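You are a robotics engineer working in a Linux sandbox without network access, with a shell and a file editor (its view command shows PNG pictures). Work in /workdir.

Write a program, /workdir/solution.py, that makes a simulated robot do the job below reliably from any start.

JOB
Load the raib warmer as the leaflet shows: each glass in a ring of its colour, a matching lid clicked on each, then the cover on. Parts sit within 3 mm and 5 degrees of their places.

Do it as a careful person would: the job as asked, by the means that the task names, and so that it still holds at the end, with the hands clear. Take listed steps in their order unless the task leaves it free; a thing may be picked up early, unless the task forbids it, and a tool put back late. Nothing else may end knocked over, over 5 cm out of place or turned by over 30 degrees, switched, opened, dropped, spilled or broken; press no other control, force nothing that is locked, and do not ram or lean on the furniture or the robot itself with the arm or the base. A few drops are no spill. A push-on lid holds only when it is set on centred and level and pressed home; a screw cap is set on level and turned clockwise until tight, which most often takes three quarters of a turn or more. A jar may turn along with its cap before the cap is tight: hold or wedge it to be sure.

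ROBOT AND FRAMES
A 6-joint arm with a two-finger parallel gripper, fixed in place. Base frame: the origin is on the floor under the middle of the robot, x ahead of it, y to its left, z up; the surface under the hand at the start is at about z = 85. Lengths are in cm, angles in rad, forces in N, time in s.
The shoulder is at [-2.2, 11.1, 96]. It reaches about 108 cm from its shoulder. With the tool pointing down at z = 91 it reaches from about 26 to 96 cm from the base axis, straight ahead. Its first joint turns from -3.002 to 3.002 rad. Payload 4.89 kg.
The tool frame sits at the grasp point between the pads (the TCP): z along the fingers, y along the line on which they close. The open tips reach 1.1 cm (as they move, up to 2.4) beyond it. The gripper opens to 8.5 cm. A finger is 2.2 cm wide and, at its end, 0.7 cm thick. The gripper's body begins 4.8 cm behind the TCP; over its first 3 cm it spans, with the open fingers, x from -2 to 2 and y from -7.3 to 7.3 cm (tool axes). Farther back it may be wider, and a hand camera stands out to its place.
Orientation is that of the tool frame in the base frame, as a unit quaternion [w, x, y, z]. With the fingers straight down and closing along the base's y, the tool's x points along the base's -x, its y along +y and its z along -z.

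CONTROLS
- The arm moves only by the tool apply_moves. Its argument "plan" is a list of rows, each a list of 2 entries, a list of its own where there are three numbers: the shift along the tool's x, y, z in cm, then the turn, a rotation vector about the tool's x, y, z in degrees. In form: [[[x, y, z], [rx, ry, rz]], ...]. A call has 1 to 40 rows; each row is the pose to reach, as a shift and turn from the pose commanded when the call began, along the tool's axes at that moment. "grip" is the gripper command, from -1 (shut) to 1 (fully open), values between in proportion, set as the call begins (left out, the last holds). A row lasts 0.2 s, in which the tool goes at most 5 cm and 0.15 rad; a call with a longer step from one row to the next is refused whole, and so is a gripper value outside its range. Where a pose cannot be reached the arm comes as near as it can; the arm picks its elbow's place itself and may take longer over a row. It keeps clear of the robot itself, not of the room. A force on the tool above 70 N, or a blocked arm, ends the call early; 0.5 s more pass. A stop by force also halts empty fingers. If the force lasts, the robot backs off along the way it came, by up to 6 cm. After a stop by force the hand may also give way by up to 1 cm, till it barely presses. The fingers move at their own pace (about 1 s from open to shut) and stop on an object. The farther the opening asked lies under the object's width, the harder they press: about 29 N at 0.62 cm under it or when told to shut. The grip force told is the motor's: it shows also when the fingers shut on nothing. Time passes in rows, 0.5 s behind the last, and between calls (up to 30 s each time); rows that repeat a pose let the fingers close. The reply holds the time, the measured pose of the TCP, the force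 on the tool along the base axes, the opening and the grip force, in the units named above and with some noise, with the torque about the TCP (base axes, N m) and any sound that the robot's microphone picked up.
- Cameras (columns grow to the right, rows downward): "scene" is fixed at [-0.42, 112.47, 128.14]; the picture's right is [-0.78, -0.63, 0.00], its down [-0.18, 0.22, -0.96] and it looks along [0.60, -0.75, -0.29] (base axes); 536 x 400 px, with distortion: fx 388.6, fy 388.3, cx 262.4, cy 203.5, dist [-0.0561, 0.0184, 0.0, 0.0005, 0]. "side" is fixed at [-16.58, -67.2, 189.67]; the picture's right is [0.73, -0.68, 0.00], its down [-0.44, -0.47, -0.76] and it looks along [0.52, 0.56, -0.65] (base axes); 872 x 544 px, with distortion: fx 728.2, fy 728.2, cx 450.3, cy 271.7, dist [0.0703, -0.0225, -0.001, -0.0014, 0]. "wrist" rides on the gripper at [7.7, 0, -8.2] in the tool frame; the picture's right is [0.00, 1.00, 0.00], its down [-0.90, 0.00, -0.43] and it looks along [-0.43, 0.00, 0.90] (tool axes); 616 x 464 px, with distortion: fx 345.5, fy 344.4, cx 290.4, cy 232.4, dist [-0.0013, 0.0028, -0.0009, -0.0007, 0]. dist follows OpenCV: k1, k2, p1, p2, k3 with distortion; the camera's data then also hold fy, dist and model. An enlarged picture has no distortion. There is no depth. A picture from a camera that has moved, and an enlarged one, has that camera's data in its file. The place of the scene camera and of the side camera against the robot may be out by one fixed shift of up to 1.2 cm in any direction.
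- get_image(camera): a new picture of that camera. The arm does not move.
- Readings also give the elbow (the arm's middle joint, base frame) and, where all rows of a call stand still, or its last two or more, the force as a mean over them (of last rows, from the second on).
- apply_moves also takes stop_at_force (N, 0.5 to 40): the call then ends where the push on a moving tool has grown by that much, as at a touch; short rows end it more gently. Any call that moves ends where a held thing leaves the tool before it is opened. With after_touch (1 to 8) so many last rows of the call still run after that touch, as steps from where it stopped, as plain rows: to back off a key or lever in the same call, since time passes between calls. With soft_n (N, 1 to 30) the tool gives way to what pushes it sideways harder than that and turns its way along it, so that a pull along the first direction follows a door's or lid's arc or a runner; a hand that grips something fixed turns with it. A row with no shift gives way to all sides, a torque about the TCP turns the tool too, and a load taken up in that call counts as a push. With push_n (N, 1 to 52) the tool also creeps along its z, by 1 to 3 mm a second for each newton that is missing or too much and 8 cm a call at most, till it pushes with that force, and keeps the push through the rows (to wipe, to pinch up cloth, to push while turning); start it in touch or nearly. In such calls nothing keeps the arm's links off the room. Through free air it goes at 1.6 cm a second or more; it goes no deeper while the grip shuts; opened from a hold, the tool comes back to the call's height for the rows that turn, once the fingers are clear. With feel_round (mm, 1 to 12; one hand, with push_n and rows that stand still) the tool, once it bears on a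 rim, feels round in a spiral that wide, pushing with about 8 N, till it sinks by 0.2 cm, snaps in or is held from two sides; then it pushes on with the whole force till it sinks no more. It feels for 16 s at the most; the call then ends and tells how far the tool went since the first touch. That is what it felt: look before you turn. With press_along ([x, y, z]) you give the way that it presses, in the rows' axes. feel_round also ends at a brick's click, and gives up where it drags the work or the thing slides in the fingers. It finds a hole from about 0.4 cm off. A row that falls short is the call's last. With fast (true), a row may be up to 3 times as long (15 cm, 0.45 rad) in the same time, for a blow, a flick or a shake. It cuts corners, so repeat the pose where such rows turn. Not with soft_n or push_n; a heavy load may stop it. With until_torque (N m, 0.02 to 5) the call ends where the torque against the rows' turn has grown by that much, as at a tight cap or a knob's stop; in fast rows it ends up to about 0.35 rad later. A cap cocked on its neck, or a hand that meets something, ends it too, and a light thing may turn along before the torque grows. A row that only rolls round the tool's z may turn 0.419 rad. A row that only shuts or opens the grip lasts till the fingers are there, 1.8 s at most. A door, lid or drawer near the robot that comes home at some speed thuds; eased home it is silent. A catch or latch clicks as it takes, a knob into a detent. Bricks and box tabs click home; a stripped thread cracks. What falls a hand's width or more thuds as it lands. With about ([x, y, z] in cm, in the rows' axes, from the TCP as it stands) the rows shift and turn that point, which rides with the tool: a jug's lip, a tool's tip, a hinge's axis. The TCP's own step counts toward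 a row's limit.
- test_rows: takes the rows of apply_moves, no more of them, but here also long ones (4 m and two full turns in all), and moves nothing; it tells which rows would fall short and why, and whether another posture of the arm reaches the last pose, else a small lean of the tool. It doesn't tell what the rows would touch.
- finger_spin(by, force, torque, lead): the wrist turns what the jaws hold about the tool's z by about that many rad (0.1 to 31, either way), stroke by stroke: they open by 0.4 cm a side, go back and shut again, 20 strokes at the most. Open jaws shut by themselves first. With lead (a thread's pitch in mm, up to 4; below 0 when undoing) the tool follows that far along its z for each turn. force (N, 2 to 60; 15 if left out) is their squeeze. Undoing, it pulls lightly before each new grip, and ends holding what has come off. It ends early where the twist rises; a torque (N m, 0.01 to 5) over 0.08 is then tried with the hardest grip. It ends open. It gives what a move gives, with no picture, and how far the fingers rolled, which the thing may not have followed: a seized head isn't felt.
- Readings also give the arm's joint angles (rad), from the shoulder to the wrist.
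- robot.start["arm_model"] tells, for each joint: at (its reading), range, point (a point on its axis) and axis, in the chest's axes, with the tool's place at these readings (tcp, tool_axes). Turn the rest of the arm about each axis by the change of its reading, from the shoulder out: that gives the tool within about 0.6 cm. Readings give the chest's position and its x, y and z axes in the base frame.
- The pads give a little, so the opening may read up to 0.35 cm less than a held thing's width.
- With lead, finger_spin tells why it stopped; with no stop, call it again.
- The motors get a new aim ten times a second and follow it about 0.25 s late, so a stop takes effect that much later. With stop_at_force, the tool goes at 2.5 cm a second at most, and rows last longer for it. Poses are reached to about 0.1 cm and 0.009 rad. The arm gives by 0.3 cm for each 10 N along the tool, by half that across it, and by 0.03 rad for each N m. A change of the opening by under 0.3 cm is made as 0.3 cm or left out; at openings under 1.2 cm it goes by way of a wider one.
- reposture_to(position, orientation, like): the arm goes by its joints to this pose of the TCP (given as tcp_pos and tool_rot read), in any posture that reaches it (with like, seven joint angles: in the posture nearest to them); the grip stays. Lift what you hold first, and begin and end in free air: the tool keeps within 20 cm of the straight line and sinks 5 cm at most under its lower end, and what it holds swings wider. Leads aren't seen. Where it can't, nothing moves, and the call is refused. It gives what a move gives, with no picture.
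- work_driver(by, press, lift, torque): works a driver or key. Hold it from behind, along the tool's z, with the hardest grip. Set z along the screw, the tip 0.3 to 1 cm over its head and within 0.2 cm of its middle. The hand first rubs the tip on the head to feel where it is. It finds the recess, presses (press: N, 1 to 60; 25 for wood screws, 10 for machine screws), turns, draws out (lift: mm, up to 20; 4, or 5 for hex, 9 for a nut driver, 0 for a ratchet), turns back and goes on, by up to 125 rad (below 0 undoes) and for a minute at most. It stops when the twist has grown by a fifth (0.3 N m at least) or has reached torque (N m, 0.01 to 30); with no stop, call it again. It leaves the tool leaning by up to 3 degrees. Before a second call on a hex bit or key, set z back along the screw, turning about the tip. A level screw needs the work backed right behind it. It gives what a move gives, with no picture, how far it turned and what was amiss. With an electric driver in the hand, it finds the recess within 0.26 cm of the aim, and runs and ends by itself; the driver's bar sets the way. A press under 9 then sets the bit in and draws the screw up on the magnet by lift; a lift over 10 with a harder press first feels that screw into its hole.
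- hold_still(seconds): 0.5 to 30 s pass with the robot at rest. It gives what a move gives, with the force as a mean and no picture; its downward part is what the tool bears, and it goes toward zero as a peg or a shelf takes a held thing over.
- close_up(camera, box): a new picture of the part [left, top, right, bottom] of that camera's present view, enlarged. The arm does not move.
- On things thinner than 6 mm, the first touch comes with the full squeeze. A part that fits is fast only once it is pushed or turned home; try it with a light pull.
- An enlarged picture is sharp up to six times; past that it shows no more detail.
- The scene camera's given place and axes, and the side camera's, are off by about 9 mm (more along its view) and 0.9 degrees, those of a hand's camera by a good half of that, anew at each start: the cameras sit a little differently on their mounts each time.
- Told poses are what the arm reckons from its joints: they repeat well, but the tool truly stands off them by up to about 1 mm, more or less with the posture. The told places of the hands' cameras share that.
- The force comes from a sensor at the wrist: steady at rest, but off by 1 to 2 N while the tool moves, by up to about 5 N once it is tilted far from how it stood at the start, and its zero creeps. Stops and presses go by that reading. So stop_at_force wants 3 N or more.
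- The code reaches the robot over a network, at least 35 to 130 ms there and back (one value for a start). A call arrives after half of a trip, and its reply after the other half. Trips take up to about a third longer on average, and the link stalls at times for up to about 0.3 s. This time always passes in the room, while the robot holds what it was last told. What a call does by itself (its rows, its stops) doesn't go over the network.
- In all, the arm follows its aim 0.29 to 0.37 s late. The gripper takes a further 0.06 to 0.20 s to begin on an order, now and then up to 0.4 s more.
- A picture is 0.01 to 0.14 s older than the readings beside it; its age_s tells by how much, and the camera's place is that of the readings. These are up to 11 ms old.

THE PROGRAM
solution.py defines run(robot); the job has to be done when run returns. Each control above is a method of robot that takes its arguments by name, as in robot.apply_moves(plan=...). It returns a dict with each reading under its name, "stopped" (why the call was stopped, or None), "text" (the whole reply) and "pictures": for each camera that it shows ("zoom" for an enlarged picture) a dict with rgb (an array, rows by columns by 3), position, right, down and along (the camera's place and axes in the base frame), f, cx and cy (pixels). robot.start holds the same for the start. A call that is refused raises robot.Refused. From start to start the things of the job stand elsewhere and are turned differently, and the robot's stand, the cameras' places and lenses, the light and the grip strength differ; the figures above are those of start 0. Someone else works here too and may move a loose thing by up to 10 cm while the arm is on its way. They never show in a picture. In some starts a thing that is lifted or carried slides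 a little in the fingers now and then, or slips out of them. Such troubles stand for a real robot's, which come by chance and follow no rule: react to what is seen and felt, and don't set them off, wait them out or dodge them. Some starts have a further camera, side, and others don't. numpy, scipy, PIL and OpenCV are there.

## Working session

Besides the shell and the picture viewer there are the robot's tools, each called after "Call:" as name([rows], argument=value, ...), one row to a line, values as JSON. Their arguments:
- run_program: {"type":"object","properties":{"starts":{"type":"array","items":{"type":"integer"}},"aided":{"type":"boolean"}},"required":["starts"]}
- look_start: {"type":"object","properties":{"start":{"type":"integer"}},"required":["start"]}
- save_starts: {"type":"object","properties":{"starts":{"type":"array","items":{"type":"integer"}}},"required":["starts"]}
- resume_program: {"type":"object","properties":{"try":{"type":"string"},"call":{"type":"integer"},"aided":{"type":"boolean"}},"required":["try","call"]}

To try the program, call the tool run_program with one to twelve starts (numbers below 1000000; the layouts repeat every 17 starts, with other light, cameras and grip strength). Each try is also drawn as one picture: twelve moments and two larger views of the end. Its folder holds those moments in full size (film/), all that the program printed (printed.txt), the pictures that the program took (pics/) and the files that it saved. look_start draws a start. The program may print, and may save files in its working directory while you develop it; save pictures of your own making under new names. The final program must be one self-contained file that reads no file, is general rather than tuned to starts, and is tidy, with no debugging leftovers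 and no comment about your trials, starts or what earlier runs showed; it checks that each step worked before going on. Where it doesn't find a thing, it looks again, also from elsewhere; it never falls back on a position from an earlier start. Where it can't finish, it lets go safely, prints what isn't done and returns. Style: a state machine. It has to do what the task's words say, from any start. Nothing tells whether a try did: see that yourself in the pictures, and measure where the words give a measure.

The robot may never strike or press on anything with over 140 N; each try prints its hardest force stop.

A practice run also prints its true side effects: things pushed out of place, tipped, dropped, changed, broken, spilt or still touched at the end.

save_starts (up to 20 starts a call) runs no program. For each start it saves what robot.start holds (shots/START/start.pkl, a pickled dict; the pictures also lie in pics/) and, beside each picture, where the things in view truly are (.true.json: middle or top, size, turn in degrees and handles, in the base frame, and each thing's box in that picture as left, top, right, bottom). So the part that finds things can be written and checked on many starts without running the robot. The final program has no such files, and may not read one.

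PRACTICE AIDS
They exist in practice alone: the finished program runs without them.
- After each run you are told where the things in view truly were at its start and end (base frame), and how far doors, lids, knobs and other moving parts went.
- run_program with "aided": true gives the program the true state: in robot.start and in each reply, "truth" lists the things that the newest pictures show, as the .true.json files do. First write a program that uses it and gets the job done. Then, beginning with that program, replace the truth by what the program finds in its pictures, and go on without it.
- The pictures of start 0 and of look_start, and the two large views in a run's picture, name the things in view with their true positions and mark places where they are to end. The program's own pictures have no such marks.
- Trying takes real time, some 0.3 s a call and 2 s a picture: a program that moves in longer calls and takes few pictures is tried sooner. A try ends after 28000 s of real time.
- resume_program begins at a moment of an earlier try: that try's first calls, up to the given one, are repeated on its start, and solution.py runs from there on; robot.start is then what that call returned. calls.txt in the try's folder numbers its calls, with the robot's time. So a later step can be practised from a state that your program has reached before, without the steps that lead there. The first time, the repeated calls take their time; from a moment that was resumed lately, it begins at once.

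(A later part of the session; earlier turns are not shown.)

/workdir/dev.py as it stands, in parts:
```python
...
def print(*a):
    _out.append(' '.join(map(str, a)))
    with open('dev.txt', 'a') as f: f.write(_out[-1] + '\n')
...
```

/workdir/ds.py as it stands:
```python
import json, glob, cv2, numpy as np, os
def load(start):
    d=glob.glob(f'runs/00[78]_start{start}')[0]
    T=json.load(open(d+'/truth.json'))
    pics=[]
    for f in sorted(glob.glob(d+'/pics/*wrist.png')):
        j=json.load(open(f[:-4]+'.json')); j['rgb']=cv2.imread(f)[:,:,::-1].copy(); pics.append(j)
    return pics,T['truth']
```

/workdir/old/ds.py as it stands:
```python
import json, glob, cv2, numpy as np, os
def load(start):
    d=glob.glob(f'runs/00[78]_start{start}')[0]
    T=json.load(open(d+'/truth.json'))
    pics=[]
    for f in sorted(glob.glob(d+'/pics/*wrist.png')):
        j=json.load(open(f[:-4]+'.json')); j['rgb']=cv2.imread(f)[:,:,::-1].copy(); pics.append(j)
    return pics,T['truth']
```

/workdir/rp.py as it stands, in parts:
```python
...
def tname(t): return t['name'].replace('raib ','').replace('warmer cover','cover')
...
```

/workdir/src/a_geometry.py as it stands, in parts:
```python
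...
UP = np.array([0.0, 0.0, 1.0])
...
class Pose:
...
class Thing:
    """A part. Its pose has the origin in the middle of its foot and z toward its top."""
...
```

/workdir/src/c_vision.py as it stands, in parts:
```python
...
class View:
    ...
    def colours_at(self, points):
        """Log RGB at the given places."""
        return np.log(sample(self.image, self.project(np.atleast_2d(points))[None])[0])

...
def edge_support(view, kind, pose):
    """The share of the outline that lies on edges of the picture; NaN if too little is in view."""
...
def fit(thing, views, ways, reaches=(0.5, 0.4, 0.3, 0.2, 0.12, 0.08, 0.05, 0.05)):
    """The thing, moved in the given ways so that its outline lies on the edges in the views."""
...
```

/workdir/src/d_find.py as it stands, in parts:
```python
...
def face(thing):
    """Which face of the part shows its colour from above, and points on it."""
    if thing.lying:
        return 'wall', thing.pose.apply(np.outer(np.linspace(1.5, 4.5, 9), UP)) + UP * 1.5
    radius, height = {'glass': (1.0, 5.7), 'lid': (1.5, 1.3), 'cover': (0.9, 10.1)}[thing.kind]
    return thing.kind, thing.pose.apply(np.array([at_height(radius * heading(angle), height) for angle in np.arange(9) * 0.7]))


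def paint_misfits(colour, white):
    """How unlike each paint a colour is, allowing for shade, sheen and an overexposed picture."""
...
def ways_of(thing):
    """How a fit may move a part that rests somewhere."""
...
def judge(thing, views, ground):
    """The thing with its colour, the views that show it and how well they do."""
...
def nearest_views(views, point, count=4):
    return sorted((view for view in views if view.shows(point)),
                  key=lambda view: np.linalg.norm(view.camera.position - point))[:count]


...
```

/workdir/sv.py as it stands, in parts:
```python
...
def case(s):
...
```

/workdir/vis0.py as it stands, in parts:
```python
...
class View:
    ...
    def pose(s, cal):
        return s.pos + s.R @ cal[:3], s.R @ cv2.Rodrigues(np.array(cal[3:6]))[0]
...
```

```bash
cd /workdir && sed -n 1,300p src/g_job.py
```

```text
# ---------------------------------------------------------------- the job

# The leaflet's order: white, pink, green, first the glasses and then the lids.
STEPS = [(kind, ring) for kind in ('glass', 'lid') for ring in (6, 1, 3, 5, 0, 2, 4)] + [('cover', 6)]
MOST_TROUBLES, MOST_MOVES = 8, 8


def step_name(step):
    kind, ring = step
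    return name_of(kind, ring_colour(ring))


class Job:
    """The state machine. Each state is a method that returns the next one."""

    def __init__(self, robot):
        self.robot, self.arm = robot, Arm(robot)
        self.mount = np.zeros(6)
        self.warmer = self.ground = None
        self.loose = []
        self.done = []
        self.thing = None
        self.hold = None
        self.goal = self.taken_at = None
        self.mishaps, self.doubted = [], []
        self.surveys = self.moves = 0

    def run(self):
        state = self.find_warmer
        while state:
            try:
                state = state()
            except (Trouble, self.robot.Refused) as trouble:
                print(f'{step_name(self.step)}: {trouble}')
                self.mishaps.append(self.arm.pose)
                state = self.recover if len(self.mishaps) < MOST_TROUBLES else self.give_up
        for step in self.to_do:
            print(f'Not done: the {step_name(step)} is not in its place.')

    # What is known

    @property
    def to_do(self):
        return [step for step in STEPS if step not in self.done]

    @property
    def step(self):
        return (self.to_do + STEPS[-1:])[0]

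    @property
    def safe_level(self):
        counter = self.ground.counter if self.ground else ROUGH_COUNTER
        return counter + BOARD_THICKNESS + SIZE['cover'][1] + HEADROOM + WARMER_FLOOR * (not self.to_do)

    def seated(self, step):
        """The part of a step as it is to sit."""
        kind, ring = step
        foot = self.warmer.pose.apply(ring_centre(ring) + UP * LID_SEAT * (kind == 'lid'))
        return Thing(kind, Pose(foot, np.eye(3)), '' if kind == 'cover' else ring_colour(ring))

    def held(self):
        return replace(self.thing, pose=self.arm.pose @ self.hold)

    def set_hold(self, thing):
        """Notes how the part sits between the pads, which centre it and keep its axis along them."""
        axis = unit(thing.pose.axis @ self.arm.pose.axes * [1, 0, 1])
        middle = self.arm.pose.local(thing.middle) * [1, 0, 1]
        self.hold = Pose(middle - axis * SIZE[thing.kind][1] / 2, turn([0, np.arctan2(axis[0], axis[2]), 0]))

    def holding(self):
        return self.hold is not None and abs(self.arm.gap - GRIP_WIDTH[self.thing.kind]) < 0.5

    @property
    def loaded(self):
        return [self.warmer, *map(self.seated, self.done)]

    def planner(self, things=None):
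        return Planner(self.arm, self.ground, things or self.loaded + self.loose, GRIP_WIDTH[self.thing.kind] + 1.2)

    def effort(self, tool):
        """A cost for leaning the tool, for turning it from how it stands, and for doing again what went wrong."""
        again = sum(np.linalg.norm(tool.axes - other.axes) < 0.7 and flat_distance(tool.position, other.position) < 6
                    for other in self.mishaps)
        return angle_between(tool.axis, -UP) + 0.1 * np.linalg.norm(tool.axes - self.arm.pose.axes) + 0.6 * again

    # Moving and looking

    def shape(self):
        """Points of the hand and of what it holds, in the tool frame."""
        points = [box_points(box, 4.0) for box in hand_boxes(self.arm.gap)]
        if self.hold:
            rim = rim_points(replace(self.thing, pose=self.hold))
            points += [rim, rim - SLIDE[self.thing.kind] * self.hold.axis]
        return np.vstack(points)

    def behind(self, tool):
        return max(self.ground.behind(tool.apply(self.shape())), 0.0) if self.ground else 0.0

    def raised(self, tool):
        """The tool pose at the height at which it passes over everything."""
        return tool.shifted(UP * (self.safe_level - tool.apply(self.shape())[:, 2].min()))

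    def lift_to_pass(self, points, margin):
        """How far points have to rise to pass over the things within the margin, and over all unknown ground."""
        floor = np.where(self.ground.surveyed(points), self.ground.counter + BOARD_THICKNESS + 2.5, self.safe_level)
        for thing in self.loaded + self.loose:
            rim = rim_points(thing)
            radius = max(flat_distance(point, thing.middle) for point in rim)
            near = np.hypot(*(points - thing.middle)[:, :2].T) < radius + margin
            floor[near] = np.maximum(floor[near], rim[:, 2].max() + HEADROOM)
        return (floor - points[:, 2]).max()

    def over_things(self, poses):
        """The poses at heights that pass over things. A part is carried low if the places of all others are known."""
        if not self.hold or len(self.loose) + 1 < len(self.to_do):
            heights = [max(self.raised(pose).position[2], pose.position[2]) for pose in poses]
        else:
            lifts = [max(self.lift_to_pass(pose.apply(self.shape()), 4.0),
                         self.lift_to_pass(self.arm.links(pose) - UP * LINK_RADIUS, 4.0 + LINK_RADIUS)) for pose in poses]
            heights = maximum_filter1d([pose.position[2] + lift for pose, lift in zip(poses, lifts)], 3)
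        return [self.arm.within_reach(Pose(at_height(pose.position, z), pose.axes)) for pose, z in zip(poses, heights)]

    def travel(self, goal):
        """Goes up, across and down to the goal. It keeps out of the room behind the board while it can."""
        arm, goal = self.arm, self.arm.within_reach(goal)
        way = self.over_things(list(arm.way_to(goal)))
        if max(map(self.behind, way)) < 1 or (flat_distance(goal.position, arm.pose.position) < 3
                                              and np.linalg.norm(goal.axes - arm.pose.axes) < 0.5):
            return arm.move(*way, goal)
        across = [pose.shifted(-self.behind(pose) * self.ground.board.axes[:, 1]) for pose in way]
        way = self.over_things([way[0], *across, way[-1]])
        arm.move(*way[:-1])
        arm.move(way[-1], goal, warily=self.behind(goal) > 1)

    def look(self):
        picture = self.arm.picture()
        return View(picture, self.mount, self.arm.pose, self.arm.gap)

    def look_at(self, target, distance, roll=0.0, lean=0.0, slant=0.23):
        """A view of the target, whose line of sight makes the slant with the tool.

        The roll and the lean are counted from the way away from the robot. The tool leans
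        farther if its reach or the things behind the board ask for it.
        """
        outward = bearing(target - self.arm.shoulder)
        for more in np.arange(0, 0.9, 0.1):
            axes = turn(-(lean + more) * heading(outward + np.pi / 2)) @ turn(UP * (outward + roll)) @ DOWN
            sight = axes @ [-np.sin(slant), 0.0, np.cos(slant)]
            tool = Pose(target - axes @ CAMERA - distance * sight, axes)
            tool = tool.shifted(sight / sight[2] * max(self.raised(tool).position[2] - tool.position[2], 0))
            if self.arm.posture(tool)[1] < SHORTEST_REACH or (self.arm.reaches(tool) and not self.behind(tool)):
                break
        self.travel(tool)
        return self.look()

    def track_warmer(self, views):
        """Brings the warmer's place up to date. False if it is not about where it was."""
        if self.step[0] == 'cover':
            marks = replace(self.warmer, kind='lids')
        else:
            marks, views = self.warmer, [view.without(map(self.seated, self.done)) for view in views]
        marks = best_fit(marks, views, freedoms(SIDEWAYS * 0.5, [UP * 0.03]), freedoms(SIDEWAYS * 0.5))
        if marks.support > 0.45:
            self.warmer = replace(marks, kind='warmer')
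        return marks.support > 0.45

    def measure_hold(self, view):
        """Corrects how the part sits in the fingers, where it can only slide and tip between the pads."""
        x, y, z = self.arm.pose.axes.T
        slides = np.arange(0.5, 1.6 + SLIDE[self.thing.kind], 0.5)
        thing = best_fit(self.held(), [view], freedoms([x * 0.15, y * 0.03, z * 0.3], [y * 0.08]),
                         freedoms([x * 0.4, *np.outer(slides, UP)], [y * 0.2]), enough=0.93)
        if thing.support > SEEN:
            self.set_hold(thing)
        if thing.kind != 'cover':
            view.hide(rim_points(self.held()))

    def placings(self, pose):
        """The tool poses that put the held part at this pose, turned any way about the upright."""
        for spin in np.radians(np.arange(0, 360, 5)):
            tool = Pose(pose.position, turn(UP * spin) @ pose.axes) @ self.hold.inverse()
            yield tool, self.effort(tool)

    def levelled(self, foot):
        """The tool pose, turned as little as may be, that has the held part upright with its foot there."""
        axis = self.held().pose.axis
        axes = turn(unit(np.cross(axis, UP)) * angle_between(axis, UP)) @ self.arm.pose.axes
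        return Pose(foot - axes @ self.hold.position, axes)

    def let_go(self):
        self.arm.set_gap(GRIP_WIDTH[self.thing.kind] + 1.1)
        self.hold = None
        self.arm.move(self.arm.within_reach(self.raised(self.arm.pose)))
        self.arm.set_gap(FULL_GAP)

    # The states

    def find_warmer(self):
        for reach, angle in ((reach, angle) for reach in (66, 50) for angle in np.radians([15, 45, 75, -15, -45, -75])):
            place = at_height(self.arm.shoulder + reach * heading(angle), ROUGH_COUNTER)
            self.warmer = spot_warmer(self.look_at(place, 44), ROUGH_COUNTER)
            if self.warmer:
                return self.calibrate
        raise Trouble('the warmer was not found')

    def follow_warmer(self):
        """Looks for the warmer round the place where it was."""
        before = self.warmer
        turned = [replace(before, pose=before.pose @ Pose(np.zeros(3), turn(UP * yaw)))
                  for yaw in np.radians(np.arange(-28, 29, 4))]
        self.warmer = scan(self.look_at(before.top, 44), turned, 12)[0]
        if not self.track_warmer([self.look_at(self.warmer.top, 30, roll) for roll in (-1.0, 1.0)]):
            self.warmer = before
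            raise Trouble('the warmer was not found again')
        return self.choose

    def calibrate(self):
        top, aside = self.warmer.top, 17 * heading(bearing(self.warmer.top - self.arm.shoulder) + np.pi / 2)
        views = [self.look_at(*how) for how in ((top - aside, 42), (top, 26, -1.5, 0.3), (top, 25, -0.6, -0.15),
                                                (top, 32, 0.0, 0.35), (top, 25, 0.6, -0.15), (top, 26, 1.5, 0.3),
                                                (top + aside, 42))]
        sightings = [(view, spot_warmer(view, ROUGH_COUNTER)) for view in views]
        sightings = [(view, warmer) for view, warmer in sightings if warmer]
        if len(sightings) < 6:
            raise Trouble('the warmer does not show from all sides')
        mount, self.warmer = calibrate(*zip(*sightings))
        if not self.warmer.support > 0.6:
            raise Trouble('the views of the warmer do not agree')
        self.mount = mount
        self.ground = Ground(self.warmer, counter_colour(views))
        for view, _ in sightings:
            self.ground.add(view)
        self.ground.fit_board()
        return self.survey

    def survey(self):
        """Looks along the board, each time from other places, and lists what is still to be loaded."""
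        ground, views = self.ground, []
        half = max(ground.board_half[0], 45) + 6
        sides = ((-18, 2), (10, -8), (-30, -2), (16, -14))[self.surveys % 4]
        roll = (0.0, 0.5, -0.5)[self.surveys % 3]
        self.surveys += 1
        middle = ground.board.position if self.surveys > 1 else at_height(self.warmer.pose.position, ground.counter)
        middle = middle - ground.board.local(middle)[1] * ground.board.axes[:, 1]
        for index, along in enumerate(np.linspace(-half, half, 12)):
            target = middle + ground.board.axes @ [along, sides[index % 2], 0]
            square = bearing(ground.board.axes[:, 1]) - bearing(target - self.arm.shoulder)
            views.append(self.look_at(target, 40, square + roll))
            ground.add(views[-1])
        ground.fit_board()
        missing = self.take_stock(views, lambda place: ground.off_board(place) < 28)
        if not self.track_warmer(nearest_views(views, self.warmer.top, 3)):
            return self.follow_warmer
        return self.survey if missing and self.surveys == 1 else self.choose

    def seen_again(self, thing):
        """Whether the part is just a loaded part or a ring, taken for a part at another height."""
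        rings = [Thing('lid', Pose(self.warmer.pose.apply(ring_centre(ring)), np.eye(3)), ring_colour(ring))
                 for kind, ring in self.to_do if kind == 'glass']
        return any(other.name == thing.name and flat_distance(view.carried_to(end, other.top[2]), other.top) < 1.2
                   for view in thing.views[:1] for other in self.loaded + rings for end in (thing.top, thing.pose.position))

    def possible(self, thing):
        """False for a part that would be sunk in something or lean on nothing, or that nearer looks have refuted."""
        level = self.ground.counter + BOARD_THICKNESS * (self.ground.off_board(thing.middle) < -1.5)
        if thing.lowest < level - 0.8 or gap_to(thing.middle[None], solids(self.loaded)) < -0.3:
            return False
        if thing.kind == 'lid' and 0.25 < abs(np.sin(thing.tilt)) < 0.95 and not self.ground.near_edge(thing.middle, 2.8):
            others = self.loaded + [other for other in self.loose if flat_distance(other.middle, thing.middle) > 2]
            if gap_to(thing.middle[None], solids(others)) > 3.0:
                return False
        doubts = sum(other.name == thing.name and np.linalg.norm(other.middle - thing.middle) < 1.5 for other in self.doubted)
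        return doubts < 2 and not self.seen_again(thing)

    def take_stock(self, views, covered):
        """Lists anew the loose parts at the places that the views cover. Gives the names still missing."""
        self.ground.leeway = PAINT_LEEWAY * min(1 + len(self.mishaps) / 2, 3)
        heights = [WARMER_FLOOR, RING_TOP] + [WARMER_FLOOR + SIZE['glass'][1] + 0.2] * bool(self.done)
        perches = [(self.warmer.pose.apply(UP * height), SIZE['warmer'][0]) for height in heights]
        perches += [(cover.pose.apply(UP * DOME_HEIGHT), SIZE['cover'][0]) for cover in self.loose if cover.kind == 'cover']
        known = [thing for thing in self.loose if not covered(thing.middle)]
        missing = Counter(map(step_name, self.to_do))
        found = find_things(views, self.ground, missing, covered, self.possible)
        lacking = missing - Counter(thing.name for thing in known + found if thing.support > LIKELY)
        found = distinct(found + find_things(views, self.ground, lacking, covered, self.possible, perches))
        sure, former = [thing for thing in found if thing.support > SURE], self.loose
        self.loose = []
        for thing in sure + known + found + [thing for thing in former if thing is not self.thing]:
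            if missing[thing.name] and all(np.linalg.norm(thing.middle - other.middle) > 2 for other in self.loose):
                missing[thing.name] -= 1
                self.loose.append(thing)
        return +missing

    def relocate(self):
        """Looks for the part round the place where it was last."""
        self.moves += 1
        if self.moves > MOST_MOVES:
            raise Trouble('it is not where it was seen')
```

```bash
cd /workdir && sed -n 300,600p src/g_job.py
```

```text
            raise Trouble('it is not where it was seen')
        place = at_height(self.thing.middle, self.ground.counter)
        self.doubted.append(self.thing)
        self.arm.set_gap(FULL_GAP)
        views = [self.look_at(place, 38, roll) for roll in (-1.0, 0.0, 1.0)]
        missing = self.take_stock(views, lambda point: flat_distance(point, place) < 20)
        return self.survey if self.thing.name in missing else self.choose

    def choose(self):
        """Picks a part for the step, or else the loose part that is in its way."""
        choices = [thing for thing in self.loose if thing.name == step_name(self.step)]
        if not choices:
            self.doubted = []
            raise Trouble('it was not found')
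        self.thing = min(choices, key=lambda thing: thing.tilt - thing.support)
        crowded = self.best_grasp(self.loaded + self.loose)[1]
        if crowded > 0.6:
            tool, shortfall = self.best_grasp(self.loaded)
            if shortfall < min(crowded - 0.5, MOST_SHORTFALL):
                self.thing = max(self.loose, key=lambda thing: self.planner([thing]).shortfall(tool))
        on_edge = self.thing.kind == 'lid' and self.ground.near_edge(self.thing.middle, SIZE['lid'][0])
        return self.study if self.thing.tilt > 0 or on_edge else self.approach

    def study(self):
        """Looks from near by at a part that may be tilted, turned over or on its side."""
        views = [self.look_at(self.thing.middle, 22, roll, slant=0.58) for roll in (-2.3, -1.0, 1.5)]
        seen = refine_both_ways(self.thing, views, self.ground)
        if not seen.support > SEEN:
            return self.relocate
        self.thing.pose = seen.pose
        return self.approach

    def still_there(self, view):
        """Corrects the part's place by a view. False if the part does not show there."""
        seen = best_fit(self.thing, [view], freedoms([*SIDEWAYS * 0.5, UP * 0.02]), freedoms(SIDEWAYS * 0.3))
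        if seen.support > SEEN:
            self.thing.pose = seen.pose
        return seen.support > SEEN

    def approach(self):
        """Brings the hand over the part, and makes sure of its place, its colour and which side is up."""
        thing = self.thing
        self.travel(self.choose_grasp().shifted(UP * HOVER))
        view = self.look()
        if not self.still_there(view):
            return self.relocate
        if thing.views and paint_of(thing, [view] + thing.views, self.ground.white)[0] != thing.colour:
            return self.relocate
        if thing.tilt == 0 and right_way_round(thing, [view]) is not thing:
            thing.pose = thing.turned_over().pose
            return self.study
        return self.grip

    def best_grasp(self, things):
        """The grasp that has room among the things and leaves the least to do, and its shortfall."""
        (straight, upright), axis = PITCHES[self.thing.kind], self.thing.pose.axis

        def cost(tool):
            pitch = angle_between(tool.axis, -axis)
            if pitch > np.pi / 2 and axis @ tool.axes[:, 0] < 0:
                pitch += 0.5  # turning the part upright would bring the camera under the hand
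            return self.effort(tool) + 1.5 * min(pitch, straight) + (pitch > straight) + 2.5 * (pitch > upright)

        return self.planner(things).best((tool, cost(tool)) for tool in grasps(self.thing))

    def choose_grasp(self):
        tool, shortfall = self.best_grasp(self.loaded + self.loose)
        if shortfall > MOST_SHORTFALL:
            raise Trouble('the hand has no room to take it')
        return tool

    def grip(self):
        arm, thing, tool = self.arm, self.thing, self.choose_grasp()
        if np.linalg.norm(tool.axes - arm.pose.axes) > 0.3:
            self.travel(tool.shifted(UP * HOVER))
        arm.set_gap(GRIP_WIDTH[thing.kind] + 1.3)
        arm.move(arm.within_reach(tool.shifted(UP * (HOVER - 1))))
        if arm.feel_down(tool, 4, 0.6):
            arm.rise(0.25)
        aimed_at = thing.middle
        if (arm.pose.position[2] > tool.position[2] + 0.7 or not self.still_there(self.look())
                or flat_distance(thing.middle, aimed_at) > 0.5):
            arm.move(arm.within_reach(self.raised(arm.pose)))
            return self.relocate
        arm.set_gap(0)
        self.set_hold(thing)
        if not self.holding():
            raise Trouble(f'the fingers closed to {arm.gap} cm')
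        self.loose.remove(thing)
        self.taken_at = arm.pose
        arm.rise(4)
        return self.aim

    def aim(self):
        """Carries the part to beside its place, and measures both in one picture."""
        kind, ring = self.step
        tool, shortfall = self.planner().best(self.placings(self.seated(self.step).pose))
        if (self.thing.name != step_name(self.step) or shortfall > 0.6
                or angle_between(self.hold.axis, -UP) > PITCHES[kind][0] + 0.05):
            return self.park
        self.travel(self.raised(tool).shifted(-4 * (kind != 'cover') * unit(at_height(tool.axes[:, 0], 0))))
        if not self.holding():
            raise Trouble('it has left the fingers')
        view = self.look()
        self.measure_hold(view)
        if kind == 'lid':
            glass = best_fit(self.seated(('glass', ring)), [view], freedoms([*SIDEWAYS * 0.3, UP * 0.03]),
                             freedoms(SIDEWAYS * 0.25))
            if not glass.support > SEEN:
                raise Trouble('its glass is not where it was')
            self.goal = at_height(glass.top, self.seated(self.step).pose.position[2])
        elif self.track_warmer([view]):
            self.goal = self.seated(self.step).pose.position
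        else:
            raise Trouble('the warmer is not where it was')
        return self.set_in

    def set_in(self):
        """Lowers the part until it bears, and checks by the depth that it went in."""
        arm, kind = self.arm, self.step[0]
        tool = self.levelled(self.goal)
        arm.move(self.raised(tool))
        depth = {'glass': 1.3, 'lid': 0.7, 'cover': 0.8}[kind]
        if not arm.feel_down(tool.shifted(-UP * 0.7), 6, depth + 1.0):
            raise Trouble('it met nothing where it should bear')
        if self.holding() and self.held().pose.position[2] > self.goal[2] + 0.5 * depth:
            arm.feel_round(9)
        if not self.holding():
            raise Trouble('it has left the fingers')
        if self.held().pose.position[2] > self.goal[2] + 0.6 * depth:
            raise Trouble('it bears on the rim')
        if kind == 'lid':
            return self.press_held
        self.let_go()
        return self.check

    def press_held(self):
        """Presses the lid home while the fingers hold it level."""
        clicked = self.arm.heard('snap', 'click')
        if not clicked and angle_between(self.arm.pose.axis, -UP) < 0.2:
            self.arm.feel_down(self.arm.pose.shifted(-UP * 1.5), 22, 1.5)
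            clicked = self.arm.heard('snap', 'click')
            self.arm.move(self.levelled(self.goal + UP * 0.1))
        self.let_go()
        return self.check if clicked else self.press_top

    def press_top(self):
        """Presses the lid home with the shut fingertips."""
        arm, lid = self.arm, self.inspect()
        arm.set_gap(0)
        tips = Pose(at_height(lid.top, self.seated(self.step).top[2]) + UP * tip_reach(0), DOWN)
        poses = (Pose(tips.position, turn(UP * spin) @ DOWN) for spin in np.radians(np.arange(0, 360, 10)))
        tool = min(filter(arm.reaches, poses), key=self.effort)
        self.travel(tool.shifted(UP * 1.2))
        arm.feel_down(tool.shifted(-UP * 2.0), 32, 2.4)
        clicked = arm.heard('snap', 'click')
        arm.move(self.raised(tool))
        arm.set_gap(FULL_GAP)
        if not clicked:
            raise Trouble('it did not click')
        return self.check

    def inspect(self):
        """The step's part, as seen in its place."""
        seat = self.seated(self.step)
        outward = bearing(seat.top - self.arm.shoulder)
        roll = (bearing(-self.arm.pose.axes[:, 0]) - outward + np.pi) % (2 * np.pi) - np.pi
        view = self.look_at(seat.top, 20, np.clip(roll, -2.4, 2.4))
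        tilts = SIDEWAYS * (0.1 if seat.kind == 'lid' else 0.02)
        seen = best_fit(seat, [view], freedoms([*SIDEWAYS * 0.5, UP * 0.3], tilts), freedoms(SIDEWAYS * 0.3))
        off = seen.top - seat.top
        if not (seen.support > SEEN and np.hypot(off[0], off[1]) < 0.45 and abs(off[2]) < 0.5 and seen.tilt < 0.12):
            raise Trouble('it does not sit in its place')
        return seen

    def check(self):
        self.inspect()
        self.done.append(self.step)
        self.mishaps, self.doubted, self.moves = [], [], 0
        return self.choose if self.to_do else self.withdraw

    def free_spots(self):
        """Bare places on the counter in front of the board, the best first.

        A part of this step is best set down near by, and one that was in the way far from where it was.
        """
        ground, radius, spots = self.ground, SIZE[self.thing.kind][0], []
        farther = -0.05 if self.thing.name == step_name(self.step) else 0.15
        for along in np.arange(-45, 46, 7.5):
            spot = ground.board.apply(np.array([along, -ground.board_half[1] - 14, 0]))
            near = np.linalg.norm(ground.places - spot, axis=2) < radius + 3
            room = min([flat_distance(spot, thing.middle) - SIZE[thing.kind][0] for thing in [self.warmer, *self.loose]])
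            if (ground.bare[near].sum() > 0.8 * ground.seen[near].sum() and room > radius + 1.5
                    and 42 < flat_distance(spot, self.arm.shoulder) < 80):
                spots.append((min(room - radius, 12) + farther * flat_distance(spot, self.taken_at.position), spot))
        return [spot for _, spot in sorted(spots, key=lambda pair: -pair[0])]

    def parking(self):
        """The tool pose that puts the held part on a free spot, as upright as may be, and the height left to fall.

        A glass on its side is laid across the arm's line, where the hand can lean toward its mouth.
        """
        planner, kind, spots = self.planner(), self.thing.kind, self.free_spots()
        for tilt, height in PARKINGS[kind]:
            for spot in spots:
                outward = heading(bearing(spot - self.arm.shoulder)) * (kind == 'glass')
                poses = [resting(kind, spot + UP * height, np.radians(side)) for side in {tilt, -tilt}]
                tool, shortfall = planner.best(
                    (tool, cost + 2 * abs((tool @ self.hold).axis @ outward))
                    for pose in poses for tool, cost in self.placings(pose) if tool.axis[2] < 0)
                if shortfall < 0.3:
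                    return tool, height
        return self.taken_at, 0

    def set_down(self):
        """Sets the held part down on a free spot, or where it was taken, and lets go."""
        self.travel(self.parking()[0].shifted(UP * 4))
        self.measure_hold(self.look())
        tool, height = self.parking()
        self.travel(tool.shifted(UP * 4))
        bears = self.arm.feel_down(tool.shifted(-UP * (0.0 if height else 1.0)), 4, 1.8)
        if not (self.holding() and (bears or height)):
            raise Trouble('it was not set down')
        self.thing = replace(self.held(), views=[], support=1.0)
        self.let_go()

    def park(self):
        """Sets the part down, to take it anew in a better way or at its turn."""
        self.moves += 1
        if self.moves > MOST_MOVES:
            raise Trouble('it cannot be taken so that it fits its place')
        self.set_down()
        thing = self.thing
        if thing.tilt < 0.2:
            thing.pose = Pose(at_height(thing.middle, self.ground.level(thing.middle)), np.eye(3))
        elif thing.kind == 'lid':
            return self.relocate
        self.loose.append(thing)
        return self.survey if self.mishaps else self.choose

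    def recover(self):
        """Gets clear, and looks anew."""
        dropped = self.hold and not self.holding()
        if dropped:
            self.thing, self.hold = self.held(), None
        if not self.hold:
            self.arm.set_gap(max(self.arm.gap, 6.0))
        if self.raised(self.arm.pose).position[2] > self.arm.pose.position[2]:
            self.arm.follow([self.arm.within_reach(self.raised(self.arm.pose))])
        if self.hold:
            return self.aim if len(self.mishaps) % 2 else self.park
        self.arm.set_gap(FULL_GAP)
        return self.relocate if dropped else self.survey if self.ground else self.find_warmer

    def give_up(self):
        """Puts down what the hand holds, on a free spot or else right where it is, and gets clear."""
        with suppress(Trouble, self.robot.Refused):
            if self.holding():
                self.set_down()
        with suppress(Trouble, self.robot.Refused):
            if self.holding():
                self.arm.feel_down(self.arm.pose.shifted(UP * (self.ground.counter - 1 - self.held().lowest)), 4, 2.0)
                self.let_go()
            self.withdraw()

    def withdraw(self):
        self.arm.move(self.arm.within_reach(self.raised(self.arm.pose).shifted(UP * 10)))


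def run(robot):
    Job(robot).run()
```

```bash
cd /workdir && cat dev.py sv.py oj.py rp.py ed.py show.sh
```

```text
# ======== development wrapper
import pickle, time, traceback
np.set_printoptions(precision=2, suppress=True, linewidth=200)
STOP_AFTER = None
import builtins
_out = []
def print(*a):
    _out.append(' '.join(map(str, a)))
    with open('dev.txt', 'a') as f: f.write(_out[-1] + '\n')
class Proxy:
    def __init__(s, robot):
        s.r = robot; s.start = robot.start; s.Refused = robot.Refused; s.truth = []; s.log = []; s.n = 0; s.state = ''; s.job = None
    def __getattr__(s, name):
        f = getattr(s.r, name)
        def call(**kw):
            o = f(**kw); s.n += 1
            if name in ('get_image', 'close_up'):
                s.truth = o.get('truth', []); j = s.job
                s.log.append(dict(state=s.state, n=s.n, kind=name, tool=(j.arm.pose.position, j.arm.pose.axes), gap=j.arm.gap, truth=s.truth, step=j.step, done=len(j.done),
                                  hold=None if j.hold is None else (j.hold.position, j.hold.axes), mount=j.mount,
                                  thing=None if j.thing is None else (j.thing.kind, j.thing.colour, j.thing.pose.position, j.thing.pose.axes),
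                                  warmer=None if j.warmer is None else (j.warmer.pose.position, j.warmer.pose.axes)))
            elif name == 'apply_moves':
                ex = [l[:70] for l in o['text'].split('\n') if not l.startswith(('clock','tcp_pos','tool_rot','force','ft_t','finger_gap','gripper_f','joint','elbow','chest','mean force','stops so far'))]
                if ex or 'stop_at_force' in kw or 'push_n' in kw: print('   ~', s.n, np.array(o['tcp_pos']), 'F', o['force'], 'gap', o['finger_gap'], [e.replace('the force on the tool changed by as much as was asked; the commanded','force')[:60] if 'force on the tool changed' not in e else e[:18] for e in ex])
            return o
        return call
def tname(t): return t['name'].replace('raib ', '').replace('warmer cover', 'cover')
def err(px, thing):
    c = [t for t in px.truth if tname(t) == thing.name]
    if not c: return 'no truth'
    t = min(c, key=lambda t: np.linalg.norm(thing.middle - t['centre']))
    return 'err %s tilt %.0f/%s' % (thing.middle - t['centre'], np.degrees(thing.tilt), t['tilt'])
class DevJob(Job):
    def track_warmer(s, views):
        p = s.warmer.pose.position; ok = Job.track_warmer(s, views)
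        print('   warmer', ok, 's%.2f' % s.warmer.support, 'moved', s.warmer.pose.position - p, err(s.robot, s.warmer)); return ok
    def measure_hold(s, view):
        h = s.held(); Job.measure_hold(s, view); k = s.held()
        print('   hold s%.2f' % edge_support(View(*s._last), k.kind, k.pose), 'change', s.arm.pose.axes.T @ (k.middle - h.middle), '%.1f' % np.degrees(angle_between(h.pose.axis, k.pose.axis)), err(s.robot, k))
    def look(s):
        picture = s.arm.picture(); s.robot.log[-1]['tool'] = (s.arm.pose.position, s.arm.pose.axes); s._last = (picture, s.mount, s.arm.pose, s.arm.gap)
        return View(*s._last)
    def still_there(s, v):
        p = s.thing.middle; ok = Job.still_there(s, v)
        print('   there', ok, 's%.2f' % edge_support(View(*s._last), s.thing.kind, s.thing.pose), 'moved', s.thing.middle - p, err(s.robot, s.thing)); return ok
    def inspect(s):
        t = Job.inspect(s); print('   inspect s%.2f' % t.support, 'off', t.top - s.seated(s.step).top, err(s.robot, t)); return t
RESUME = None
_snaps = []
def pk(t): return t and (t.kind, t.pose.position, t.pose.axes, t.colour, t.support)
def unpk(a): return a and Thing(a[0], Pose(a[1], a[2]), a[3], [], a[4])
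def snap(s, name):
    _snaps.append(dict(n=s.robot.n, state=name, done=list(s.done), loose=[pk(t) for t in s.loose], thing=pk(s.thing), ti=s.loose.index(s.thing) if s.thing in s.loose else None,
        hold=s.hold and (s.hold.position, s.hold.axes), taken=s.taken_at and (s.taken_at.position, s.taken_at.axes), goal=s.goal, warmer=pk(s.warmer), mount=s.mount, surveys=s.surveys))
def restore(px, where, n, state=None):
    S = pickle.load(open('/workdir/runs/%s/snaps.pkl' % where, 'rb')); px.start = S['start']; job = DevJob(px); px.job = job
    d = [d for d in S['snaps'] if d['n'] == n and state in (None, d['state'])][-1]; px.n = n
    job.done, job.goal, job.mount, job.surveys, job.warmer = d['done'], d['goal'], d['mount'], d['surveys'], unpk(d['warmer'])
    job.loose = [unpk(t) for t in d['loose']]; job.thing = unpk(d['thing']) if d['ti'] is None else job.loose[d['ti']]; job.hold = d['hold'] and Pose(*d['hold']); job.taken_at = d.get('taken') and Pose(*d['taken'])
    job.ground = Ground(job.warmer, None); job.ground.__dict__.update(S['ground']); job.ground.board = Pose(*job.ground.board)
    job.arm.take(px.hold_still(seconds=0.5)); first = getattr(job, d['state'])
    def once():
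        del job.find_warmer; return first
    job.find_warmer = once
    return job
def wrap(name):
    def f(s):
        s.robot.state = name; t0 = time.process_time(); n0 = s.robot.n
        snap(s, name)
        if STOP_AFTER and STOP_AFTER(s, name): return None
        try: nxt = getattr(Job, name)(s)
        except Trouble as e:
            print('TROUBLE in', name, 'call', s.robot.n, e); raise
        info = ''
        if name == 'calibrate': info = '%s %s s%.2f %s' % (s.mount[:3], np.degrees(s.mount[3:]), s.warmer.support, err(s.robot, s.warmer))
        if name in ('survey', 'relocate'): info = ''.join('\n      %s s%.2f %s tilt %.0f' % (t.name, t.support, t.middle, np.degrees(t.tilt)) for t in s.loose)
        if name in ('approach', 'study'): info = '%s %s %s' % (s.thing.name, s.thing.middle, err(s.robot, s.thing))
        if name == 'park': info = 'tilt %.0f lean %.0f' % (np.degrees(s.thing.tilt), np.degrees(angle_between(s.arm.pose.axis, -UP)))
        if name == 'grip' and s.hold: info = 'gap %s lean %.0f pitch %.0f roll %.0f' % (s.arm.gap, np.degrees(angle_between(s.arm.pose.axis, -UP)), np.degrees(angle_between(s.hold.axis, -UP)), np.degrees(s.arm.posture(s.arm.pose)[5]))
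        if name == 'aim' and nxt == s.set_in:
            info = 'goal %s' % s.goal
            if s.step[0] == 'lid': info += ' glass ' + err(s.robot, replace(s.seated(('glass', s.step[1])), pose=Pose(s.goal - UP * LID_SEAT, np.eye(3))))
        if name == 'choose': info = s.thing.name
        if name != 'choose' or s.thing.name != step_name(s.step): print('%s [%d] %.1fs %s' % (name, n0, time.process_time() - t0, info))
        return nxt
    return f
for _n in [n for n in ('find_warmer calibrate survey choose approach grip aim set_in press_held press_top check park recover give_up withdraw follow_warmer review relocate study pull_test').split() if hasattr(Job, n)]: setattr(DevJob, _n, wrap(_n))
def run(robot):
    px = Proxy(robot); job = restore(px, *RESUME) if RESUME else DevJob(px); px.job = job
    try: job.run()
    except Exception: traceback.print_exc(); print(traceback.format_exc())
    print('END done', len(job.done), 'calls', px.n, 'clock', job.arm.reply.get('clock'))
    builtins.print(_out[-1], 'troubles', sum(l.startswith('TROUBLE') for l in _out))
    pickle.dump(px.log, open('log.pkl', 'wb'))
    start = {k: v for k, v in px.start.items() if k not in ('pictures', 'truth')}; start['pictures'] = {'wrist': {k: v for k, v in px.start['pictures']['wrist'].items() if k != 'rgb'}}
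    g = job.ground and dict(job.ground.__dict__, board=(job.ground.board.position, job.ground.board.axes))
    pickle.dump(dict(start=start, snaps=_snaps, ground=g), open('snaps.pkl', 'wb'))
"""offline survey check on the 17 layouts (runs 007/008) and on the later runs"""
from rp import *
from ds import load
CAMAX=np.array([[0,1,0],[-0.9026,0,-0.4305],[-0.4305,0,0.9026]]).T
CAL=pickle.load(open('cal2.pkl','rb'))
def mkview(pic,mount,gap=8.5):
    return View(pic,mount,told_pose(pic)@Pose(CAMERA,CAMAX).inverse(),gap)
def evaluate(found,T,off=np.zeros(3),verbose=False):
    used=set(); out=[]
    for t in T:
        if t['name']=='raib warmer': continue
        c=[f for f in found if f.name==tname(t) and np.linalg.norm(f.middle-off-t['centre'])<1.5]
        if not c: out.append('MISS %s %s tilt %s'%(tname(t),t['centre'],t['tilt'])); continue
        f=c[0]; used.add(id(f)); e=f.middle-off-t['centre']; dt=np.degrees(f.tilt)-t['tilt']
        if verbose or f.support<0.7 or np.abs(e).max()>0.35 or abs(dt)>5 or t['tilt']>60: out.append('%s s%.2f n%d e%s tilt %.0f/%s dir %.0f'%(f.name,f.support,len(f.views),e,np.degrees(f.tilt),t['tilt'],np.degrees(bearing(f.pose.axis))))
    for f in found:
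        if id(f) not in used and f.support>0.5: out.append('FALSE %s s%.2f n%d %s tilt %.0f'%(f.name,f.support,len(f.views),f.middle.round(1),np.degrees(f.tilt)))
    return out
def case(s):
    if isinstance(s,int):
        p,T=load(s); m,wp,wa=CAL[s]; W=Thing('warmer',Pose(wp,wa))
        V=[mkview(x,m) for x in p]; g=Ground(W,counter_colour(V[-3:]))
        for v in V: g.add(v)
        g.fit_board(); return V[:-3],g,W,T
    r=Run(s); I=r.idx('survey')[:12 if int(r.d.split('/')[-1][:3])>=17 else 10]; T={}
    for i in I:
        for t in r.log[i]['truth']: T[t['name'],tuple(t['centre'])]=t
    return [r.view(i) for i in I],r.ground(),Thing('warmer',Pose(*r.log[I[0]]['warmer'])),list(T.values())
class J(Job):
    def __init__(s,g,W): s.ground,s.warmer,s.loose,s.done,s.thing,s.doubted,s.mishaps=g,W,[],[],None,[],[]
if __name__=='__main__':
  for s in sys.argv[1:]:
    s=int(s) if s.isdigit() else s
    V,g,W,T=case(s); t1=time.time(); j=J(g,W)
    j.take_stock(V,lambda p:g.off_board(p)<28)
    print(s,'t',round(time.time()-t1,1))
    w=[t for t in T if t['name']=='raib warmer']
    off=W.pose.position-np.r_[w[0]['centre'][:2],86.2]
    for l in evaluate(j.loose,T,off): print('    ',l)
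"""offline job from a snapshot"""
from rp import *
def unpk(a): return a and Thing(a[0], Pose(a[1], a[2]), a[3], [], a[4])
def job_at(where,n,state=None):
    S=pickle.load(open(sorted(glob.glob('/workdir/runs/%s*'%where))[0]+'/snaps.pkl','rb'))
    class R: start=S['start']
    job=Job(R); d=[d for d in S['snaps'] if d['n']==n and state in (None,d['state'])][-1]
    job.done,job.goal,job.mount,job.surveys,job.warmer=d['done'],d['goal'],d['mount'],d['surveys'],unpk(d['warmer'])
    job.loose=[unpk(t) for t in d['loose']]; job.thing=unpk(d['thing']) if d['ti'] is None else job.loose[d['ti']]; job.hold=d['hold'] and Pose(*d['hold']); job.taken_at=d.get('taken') and Pose(*d['taken'])
    job.ground=Ground(job.warmer,None); job.ground.__dict__.update(S['ground']); job.ground.board=Pose(*job.ground.board)
    return job
def room(pl,tool):
    f,b,l=tool.apply(pl.fingers),tool.apply(pl.body),pl.arm.links(tool)
    return np.array([gap_to(f,pl.cylinders)-.5,pl.over_ground(f)-.2,gap_to(b,pl.cylinders)-1,pl.over_ground(b)-1,gap_to(l,pl.cylinders)-5.5,pl.over_ground(l)-5.5])
"""offline replay helpers"""
import glob,json,pickle,time,sys,warnings
warnings.simplefilter('ignore')
for f in sorted(glob.glob('/workdir/src/[a-g]_*.py')): exec(compile(open(f).read(),f,'exec'))
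np.set_printoptions(precision=2,suppress=True,linewidth=200)
def tname(t): return t['name'].replace('raib ','').replace('warmer cover','cover')
class Run:
    def __init__(s,pat):
        s.d=sorted(glob.glob(f'/workdir/runs/{pat}*'))[0]; s.log=pickle.load(open(s.d+'/log.pkl','rb'))
        s.files=[f for f in sorted(glob.glob(s.d+'/pics/*.png')) if not f.split('/')[-1].startswith('000_')]
        s.files=s.files[len(s.files)-len(s.log):]
        s.mount=s.log[-1]['mount']
    def pic(s,i):
        j=json.load(open(s.files[i][:-4]+'.json')); j['rgb']=cv2.imread(s.files[i])[:,:,::-1].copy(); return j
    def view(s,i):
        e=s.log[i]; return View(s.pic(i),s.mount,Pose(*e['tool']),e['gap'])
    def idx(s,state): return [i for i,e in enumerate(s.log) if e['state']==state]
    def thing(s,i):
        k,c,p,a=s.log[i]['thing']; return Thing(k,Pose(p,a),c)
    def ground(s):
        cal=[s.view(i) for i in s.idx('calibrate')]; sv=s.idx('survey')[:12 if int(s.d.split('/')[-1][:3])>=17 else 10]
        g=Ground(Thing('warmer',Pose(*s.log[sv[0]]['warmer'])),counter_colour(cal))
        for v in cal+[s.view(i) for i in sv]: g.add(v)
        g.fit_board(); return g
def draw(view,things,S=1,box=None,label=''):
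    im=np.uint8(np.clip(view.whole-8,0,255))[:,:,::-1].copy(); im[np.isnan(view.image[...,0])]//=2
    x0,y0=(0,0) if box is None else box[:2]; w,h=(im.shape[1],im.shape[0]) if box is None else box[2:]
    im=cv2.warpAffine(im,np.float32([[S,0,-x0*S],[0,S,-y0*S]]),(int(w*S),int(h*S)),flags=cv2.INTER_CUBIC)
    for t in things:
        pts,g,o,st=match_edges(view,t.kind,t.pose,0.05); tol=np.maximum(1.0,0.07*np.linalg.norm(g,axis=1))
        for q,ok in zip(view.project(pts),(np.abs(o)<tol)&(st>0.055)):
            cv2.circle(im,tuple(int(v) for v in np.round((q-[x0,y0])*S)),1,(255,0,0) if ok else (0,0,255),-1)
    cv2.putText(im,label,(3,14),0,.45,(0,255,255),1)
    return im
def zoomed(view,thing,size=300,label=''):
    p=view.project(rim_points(thing)); c=(p.min(0)+p.max(0))/2; h=np.ptp(p,axis=0).max()*.62
    im=draw(view,[thing],size/(2*h),[c[0]-h,c[1]-h,2*h,2*h],label+' %.2f'%edge_support(view,thing.kind,thing.pose)); return cv2.resize(im,(size,size))
def sheet(ims,n,name='/workdir/pics/a.png'):
    ims=list(ims)
    while len(ims)%n: ims.append(ims[0]*0)
    cv2.imwrite(name,np.vstack([np.hstack(ims[k:k+n]) for k in range(0,len(ims),n)]))
def sub(f,a,b):
    f={'a':'src/a_geometry.py','b':'src/b_hand.py','c':'src/c_vision.py','d':'src/d_find.py','e':'src/e_arm.py','f':'src/f_plan.py','g':'src/g_job.py'}.get(f,f)
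    s=open(f).read(); assert s.count(a)==1,(f,a,s.count(a)); open(f,'w').write(s.replace(a,b))
def between(f,a,b,new):
    f={'a':'src/a_geometry.py','b':'src/b_hand.py','c':'src/c_vision.py','d':'src/d_find.py','e':'src/e_arm.py','f':'src/f_plan.py','g':'src/g_job.py'}.get(f,f)
    s=open(f).read(); assert s.count(a)==1,(f,a,s.count(a)); i=s.index(a); j=s.index(b,i+1) if b else len(s); open(f,'w').write(s[:i]+new+s[j:])
#!/bin/bash
# show.sh RUN [all] : the noteworthy lines of a run's dev log
for d in runs/$1*; do echo "== $d"
if [ "$2" = all ]; then grep -v '^      ' $d/dev.txt | cut -c1-175; else
grep -v '^      ' $d/dev.txt | grep -E "^(TROUBLE|END|Not|Trace|relocate|study|park|survey|press_top|calibrate|find_w|review|Could|[A-Za-z]*Error)|False|went since|left the|lean [1-9][0-9]|limit" | cut -c1-150; fi; done
```

```bash
cd /workdir && cat > t41.py <<'E'
from sv import *
for s in sys.argv[1:]:
    V,g,W,T=case(s)
    w=[t for t in T if t['name']=='raib warmer']
    off=W.pose.position-np.r_[w[0]['centre'][:2],86.2]
    for t in T:
        n=tname(t)
        if 'glass' in n and t['tilt']<5 and ('white' in n):
            th=Thing('glass',Pose(np.array(t['centre'])+off-UP*3.1,np.eye(3)))
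            near=nearest_views(V,th.middle)
            th=fit(th,near,ways_of(th))
            j=judge(th,near,g)
            print(s,n,'->',j.colour,'%.2f'%j.support,len(j.views))
            for v in j.views:
                c=np.nanmedian(v.colours_at(face(th)[1]),axis=0)
                m=paint_misfits(c,g.white)
                print('    ',c-g.white,np.exp(c),{k[1]:round(x,3) for k,x in m.items() if k[0]=='glass'},'%.2f'%edge_support(v,'glass',th.pose))
E
python3 t41.py 017_start123 017_start126 018_start138
```

```text
017_start123 white glass -> pink 0.79 4
     [0.25 0.37 0.44] [245.8  245.4  224.23] {'white': np.float64(0.095), 'pink': np.float64(0.094), 'green': np.float64(0.124)} 0.85
     [0.22 0.29 0.3 ] [237.86 226.68 194.31] {'white': np.float64(0.081), 'pink': np.float64(0.132), 'green': np.float64(0.183)} 0.84
     [0.2  0.32 0.48] [232.88 233.77 233.92] {'white': np.float64(0.175), 'pink': np.float64(0.144), 'green': np.float64(0.199)} 0.78
     [0.29 0.41 0.49] [256.57 256.26 235.76] {'white': np.float64(0.043), 'pink': np.float64(0.058), 'green': np.float64(0.067)} 0.75
017_start126 white glass -> pink 0.71 4
     [0.25 0.32 0.33] [262.88 252.83 225.27] {'white': np.float64(0.032), 'pink': np.float64(0.081), 'green': np.float64(0.061)} 0.79
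     [0.25 0.36 0.48] [262.73 262.78 262.44] {'white': np.float64(0.008), 'pink': np.float64(0.017), 'green': np.float64(0.032)} 0.73
     [0.19 0.29 0.4 ] [246.27 246.17 242.15] {'white': np.float64(0.093), 'pink': np.float64(0.081), 'green': np.float64(0.119)} 0.60
     [0.25 0.36 0.48] [262.84 262.86 262.65] {'white': np.float64(0.008), 'pink': np.float64(0.016), 'green': np.float64(0.031)} 0.60
018_start138 white glass -> white 0.88 4
     [0.29 0.32 0.33] [217.43 197.82 169.55] {'white': np.float64(0.045), 'pink': np.float64(0.182), 'green': np.float64(0.169)} 0.92
     [0.4  0.44 0.45] [242.08 223.01 191.64] {'white': np.float64(0.059), 'pink': np.float64(0.129), 'green': np.float64(0.185)} 0.88
     [0.44 0.49 0.52] [250.73 234.35 206.12] {'white': np.float64(0.066), 'pink': np.float64(0.098), 'green': np.float64(0.158)} 0.84
     [0.38 0.42 0.43] [236.8  217.91 186.98] {'white': np.float64(0.048), 'pink': np.float64(0.143), 'green': np.float64(0.179)} 0.83
```

```bash
cd /workdir && cat e4.py; grep -n "def paint_misfits" -A 22 src_bak2/d_find.py
```

```text
from ed import *
sub('d','''    overturned = thing.kind == 'glass' and thing.tilt > 2
    points = [at_height(radius * heading(angle), 0.0 if overturned else height) for angle in np.arange(9) * 0.7]
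    return 'wall' if overturned else thing.kind, thing.pose.apply(np.array(points))
''','''    return thing.kind, thing.pose.apply(np.array([at_height(radius * heading(angle), height) for angle in np.arange(9) * 0.7]))
''')
sub('d','np.arange(-0.9, 0.35, 0.05), np.arange(0, 0.5, 0.06)))','np.arange(-0.9, 0.75, 0.05), np.arange(0, 0.5, 0.06)))')
sub('d','''    """The colour's name that suits the thing best in these views, and its misfit."""''','''    """The colour's name that suits the thing best in these views, and its misfit.

    Gloss makes any paint look white from some side, so white has to show in more of the views.
    """''')
sub('d','''    means = {colour: np.median([m[kind, colour] for m in misfits]) for kind, colour in PAINT if kind == shown}
    return min(means.items(), key=lambda item: item[1])''','''    overall = {colour: np.quantile([m[kind, colour] for m in misfits], 0.7 if colour == 'white' else 0.3)
               for kind, colour in PAINT if kind == shown}
    return min(overall.items(), key=lambda item: item[1])''')
sub('d','''    """As refine, for a part of which it is not known where its top is."""
    fits = [refine(start, views, ground) for start in (thing, thing.turned_over())]
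''','''    """As refine, for a part whose top may be at the other end."""
    starts = [thing, thing.turned_over()] if thing.lying or thing.kind == 'lid' else [thing]
    fits = [refine(start, views, ground) for start in starts]
''')
sub('d','3 * max(misfit - 0.08, 0)','3 * max(misfit - ground.leeway, 0)')
sub('d','if misfit < 0.16 and name_of','if misfit < ground.leeway + 0.08 and name_of')
sub('d','''        self.white = white
''','''        self.white, self.leeway = white, PAINT_LEEWAY
''')
sub('d','''def tints(colours):''','''PAINT_LEEWAY = 0.08


def tints(colours):''')
sub('g','''        heights = [WARMER_FLOOR, RING_TOP]''','''        self.ground.leeway = PAINT_LEEWAY * min(1 + len(self.mishaps) / 2, 3)
        heights = [WARMER_FLOOR, RING_TOP]''')
sub('f','''# The greatest angles between the tool and a part's axis at which the part can go straight into its
# place, at which it can be set down to end upright, and at which it can be laid on its side.
PITCHES = {'glass': (0.45, 0.9, 2.42),''','''# The greatest angles between the tool and a part's axis at which the part can go straight into its
# place, and at which it can be set down to end upright.
PITCHES = {'glass': (0.45, 0.9),''')
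sub('f',"{'glass': ((0, 0), (90, 0), (180, 0)),","{'glass': ((0, 0), (90, 0)),")
sub('f',"HOVER, HEADROOM = 7.5, 1.7","HOVER, HEADROOM = 7.5, 1.7\n# How much lower than it was taken a part may come to hang if it slides in the fingers, beyond the headroom.\nSLIDE = {'glass': 1.2, 'lid': 0.0, 'cover': 0.0}")
sub('g','''        limits, axis = PITCHES[self.thing.kind], self.thing.pose.axis
''','''        (straight, upright), axis = PITCHES[self.thing.kind], self.thing.pose.axis
''')
sub('g','''            regrasps = (pitch > limits[0]) + 2.5 * sum(pitch > limit for limit in limits[1:])
            return self.effort(tool) + 1.5 * min(pitch, limits[0]) + regrasps
''','''            return self.effort(tool) + 1.5 * min(pitch, straight) + (pitch > straight) + 2.5 * (pitch > upright)
''')
sub('g','''        return np.vstack(points + ([rim_points(replace(self.thing, pose=self.hold))] if self.hold else []))
''','''        if self.hold:
            rim = rim_points(replace(self.thing, pose=self.hold))
            points += [rim, rim - SLIDE[self.thing.kind] * self.hold.axis]
        return np.vstack(points)
''')
sub('g','freedoms([x * 0.4, UP * 0.5, UP * 1.0, UP * 1.5], [y * 0.2])','freedoms([x * 0.4, *np.outer(slides, UP)], [y * 0.2])')
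sub('g','''        x, y, z = self.arm.pose.axes.T
''','''        x, y, z = self.arm.pose.axes.T
        slides = np.arange(0.5, 1.6 + SLIDE[self.thing.kind], 0.5)
''')
110:def paint_misfits(colour, white):
111-    """How unlike each paint a colour is, allowing for shade, sheen and an overexposed picture."""
112-    gain, sheen = (v.reshape(-1, 1) for v in np.meshgrid(np.arange(-0.9, 0.35, 0.05), np.arange(0, 0.5, 0.06)))
113-    misfits = {}
114-    for key, paint in PAINT.items():
115-        shown = np.minimum(white + gain + np.log((1 - sheen) * np.exp(paint) + sheen * 1.3), np.log(263))
116-        misfits[key] = np.min(np.linalg.norm(shown - colour, axis=1) + 0.06 * np.abs(gain[:, 0]) + 0.08 * sheen[:, 0])
117-    return misfits
118-
119-
120-def paint_of(thing, views, white):
121-    """The colour's name that suits the thing best in these views, and its misfit."""
122-    shown, points = face(thing)
123-    colours = [view.colours_at(points) for view in views]
124-    misfits = [paint_misfits(np.nanmedian(c, axis=0), white) for c in colours if np.isfinite(c[:, 0]).sum() > 3]
125-    if not misfits:
126-        return '', np.inf
127-    means = {colour: np.median([m[kind, colour] for m in misfits]) for kind, colour in PAINT if kind == shown}
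128-    return min(means.items(), key=lambda item: item[1])
129-
130-
131-def blobs(view, ground):
132-    """Places, on a level just over the counter, of even patches that stand out all round."""
```

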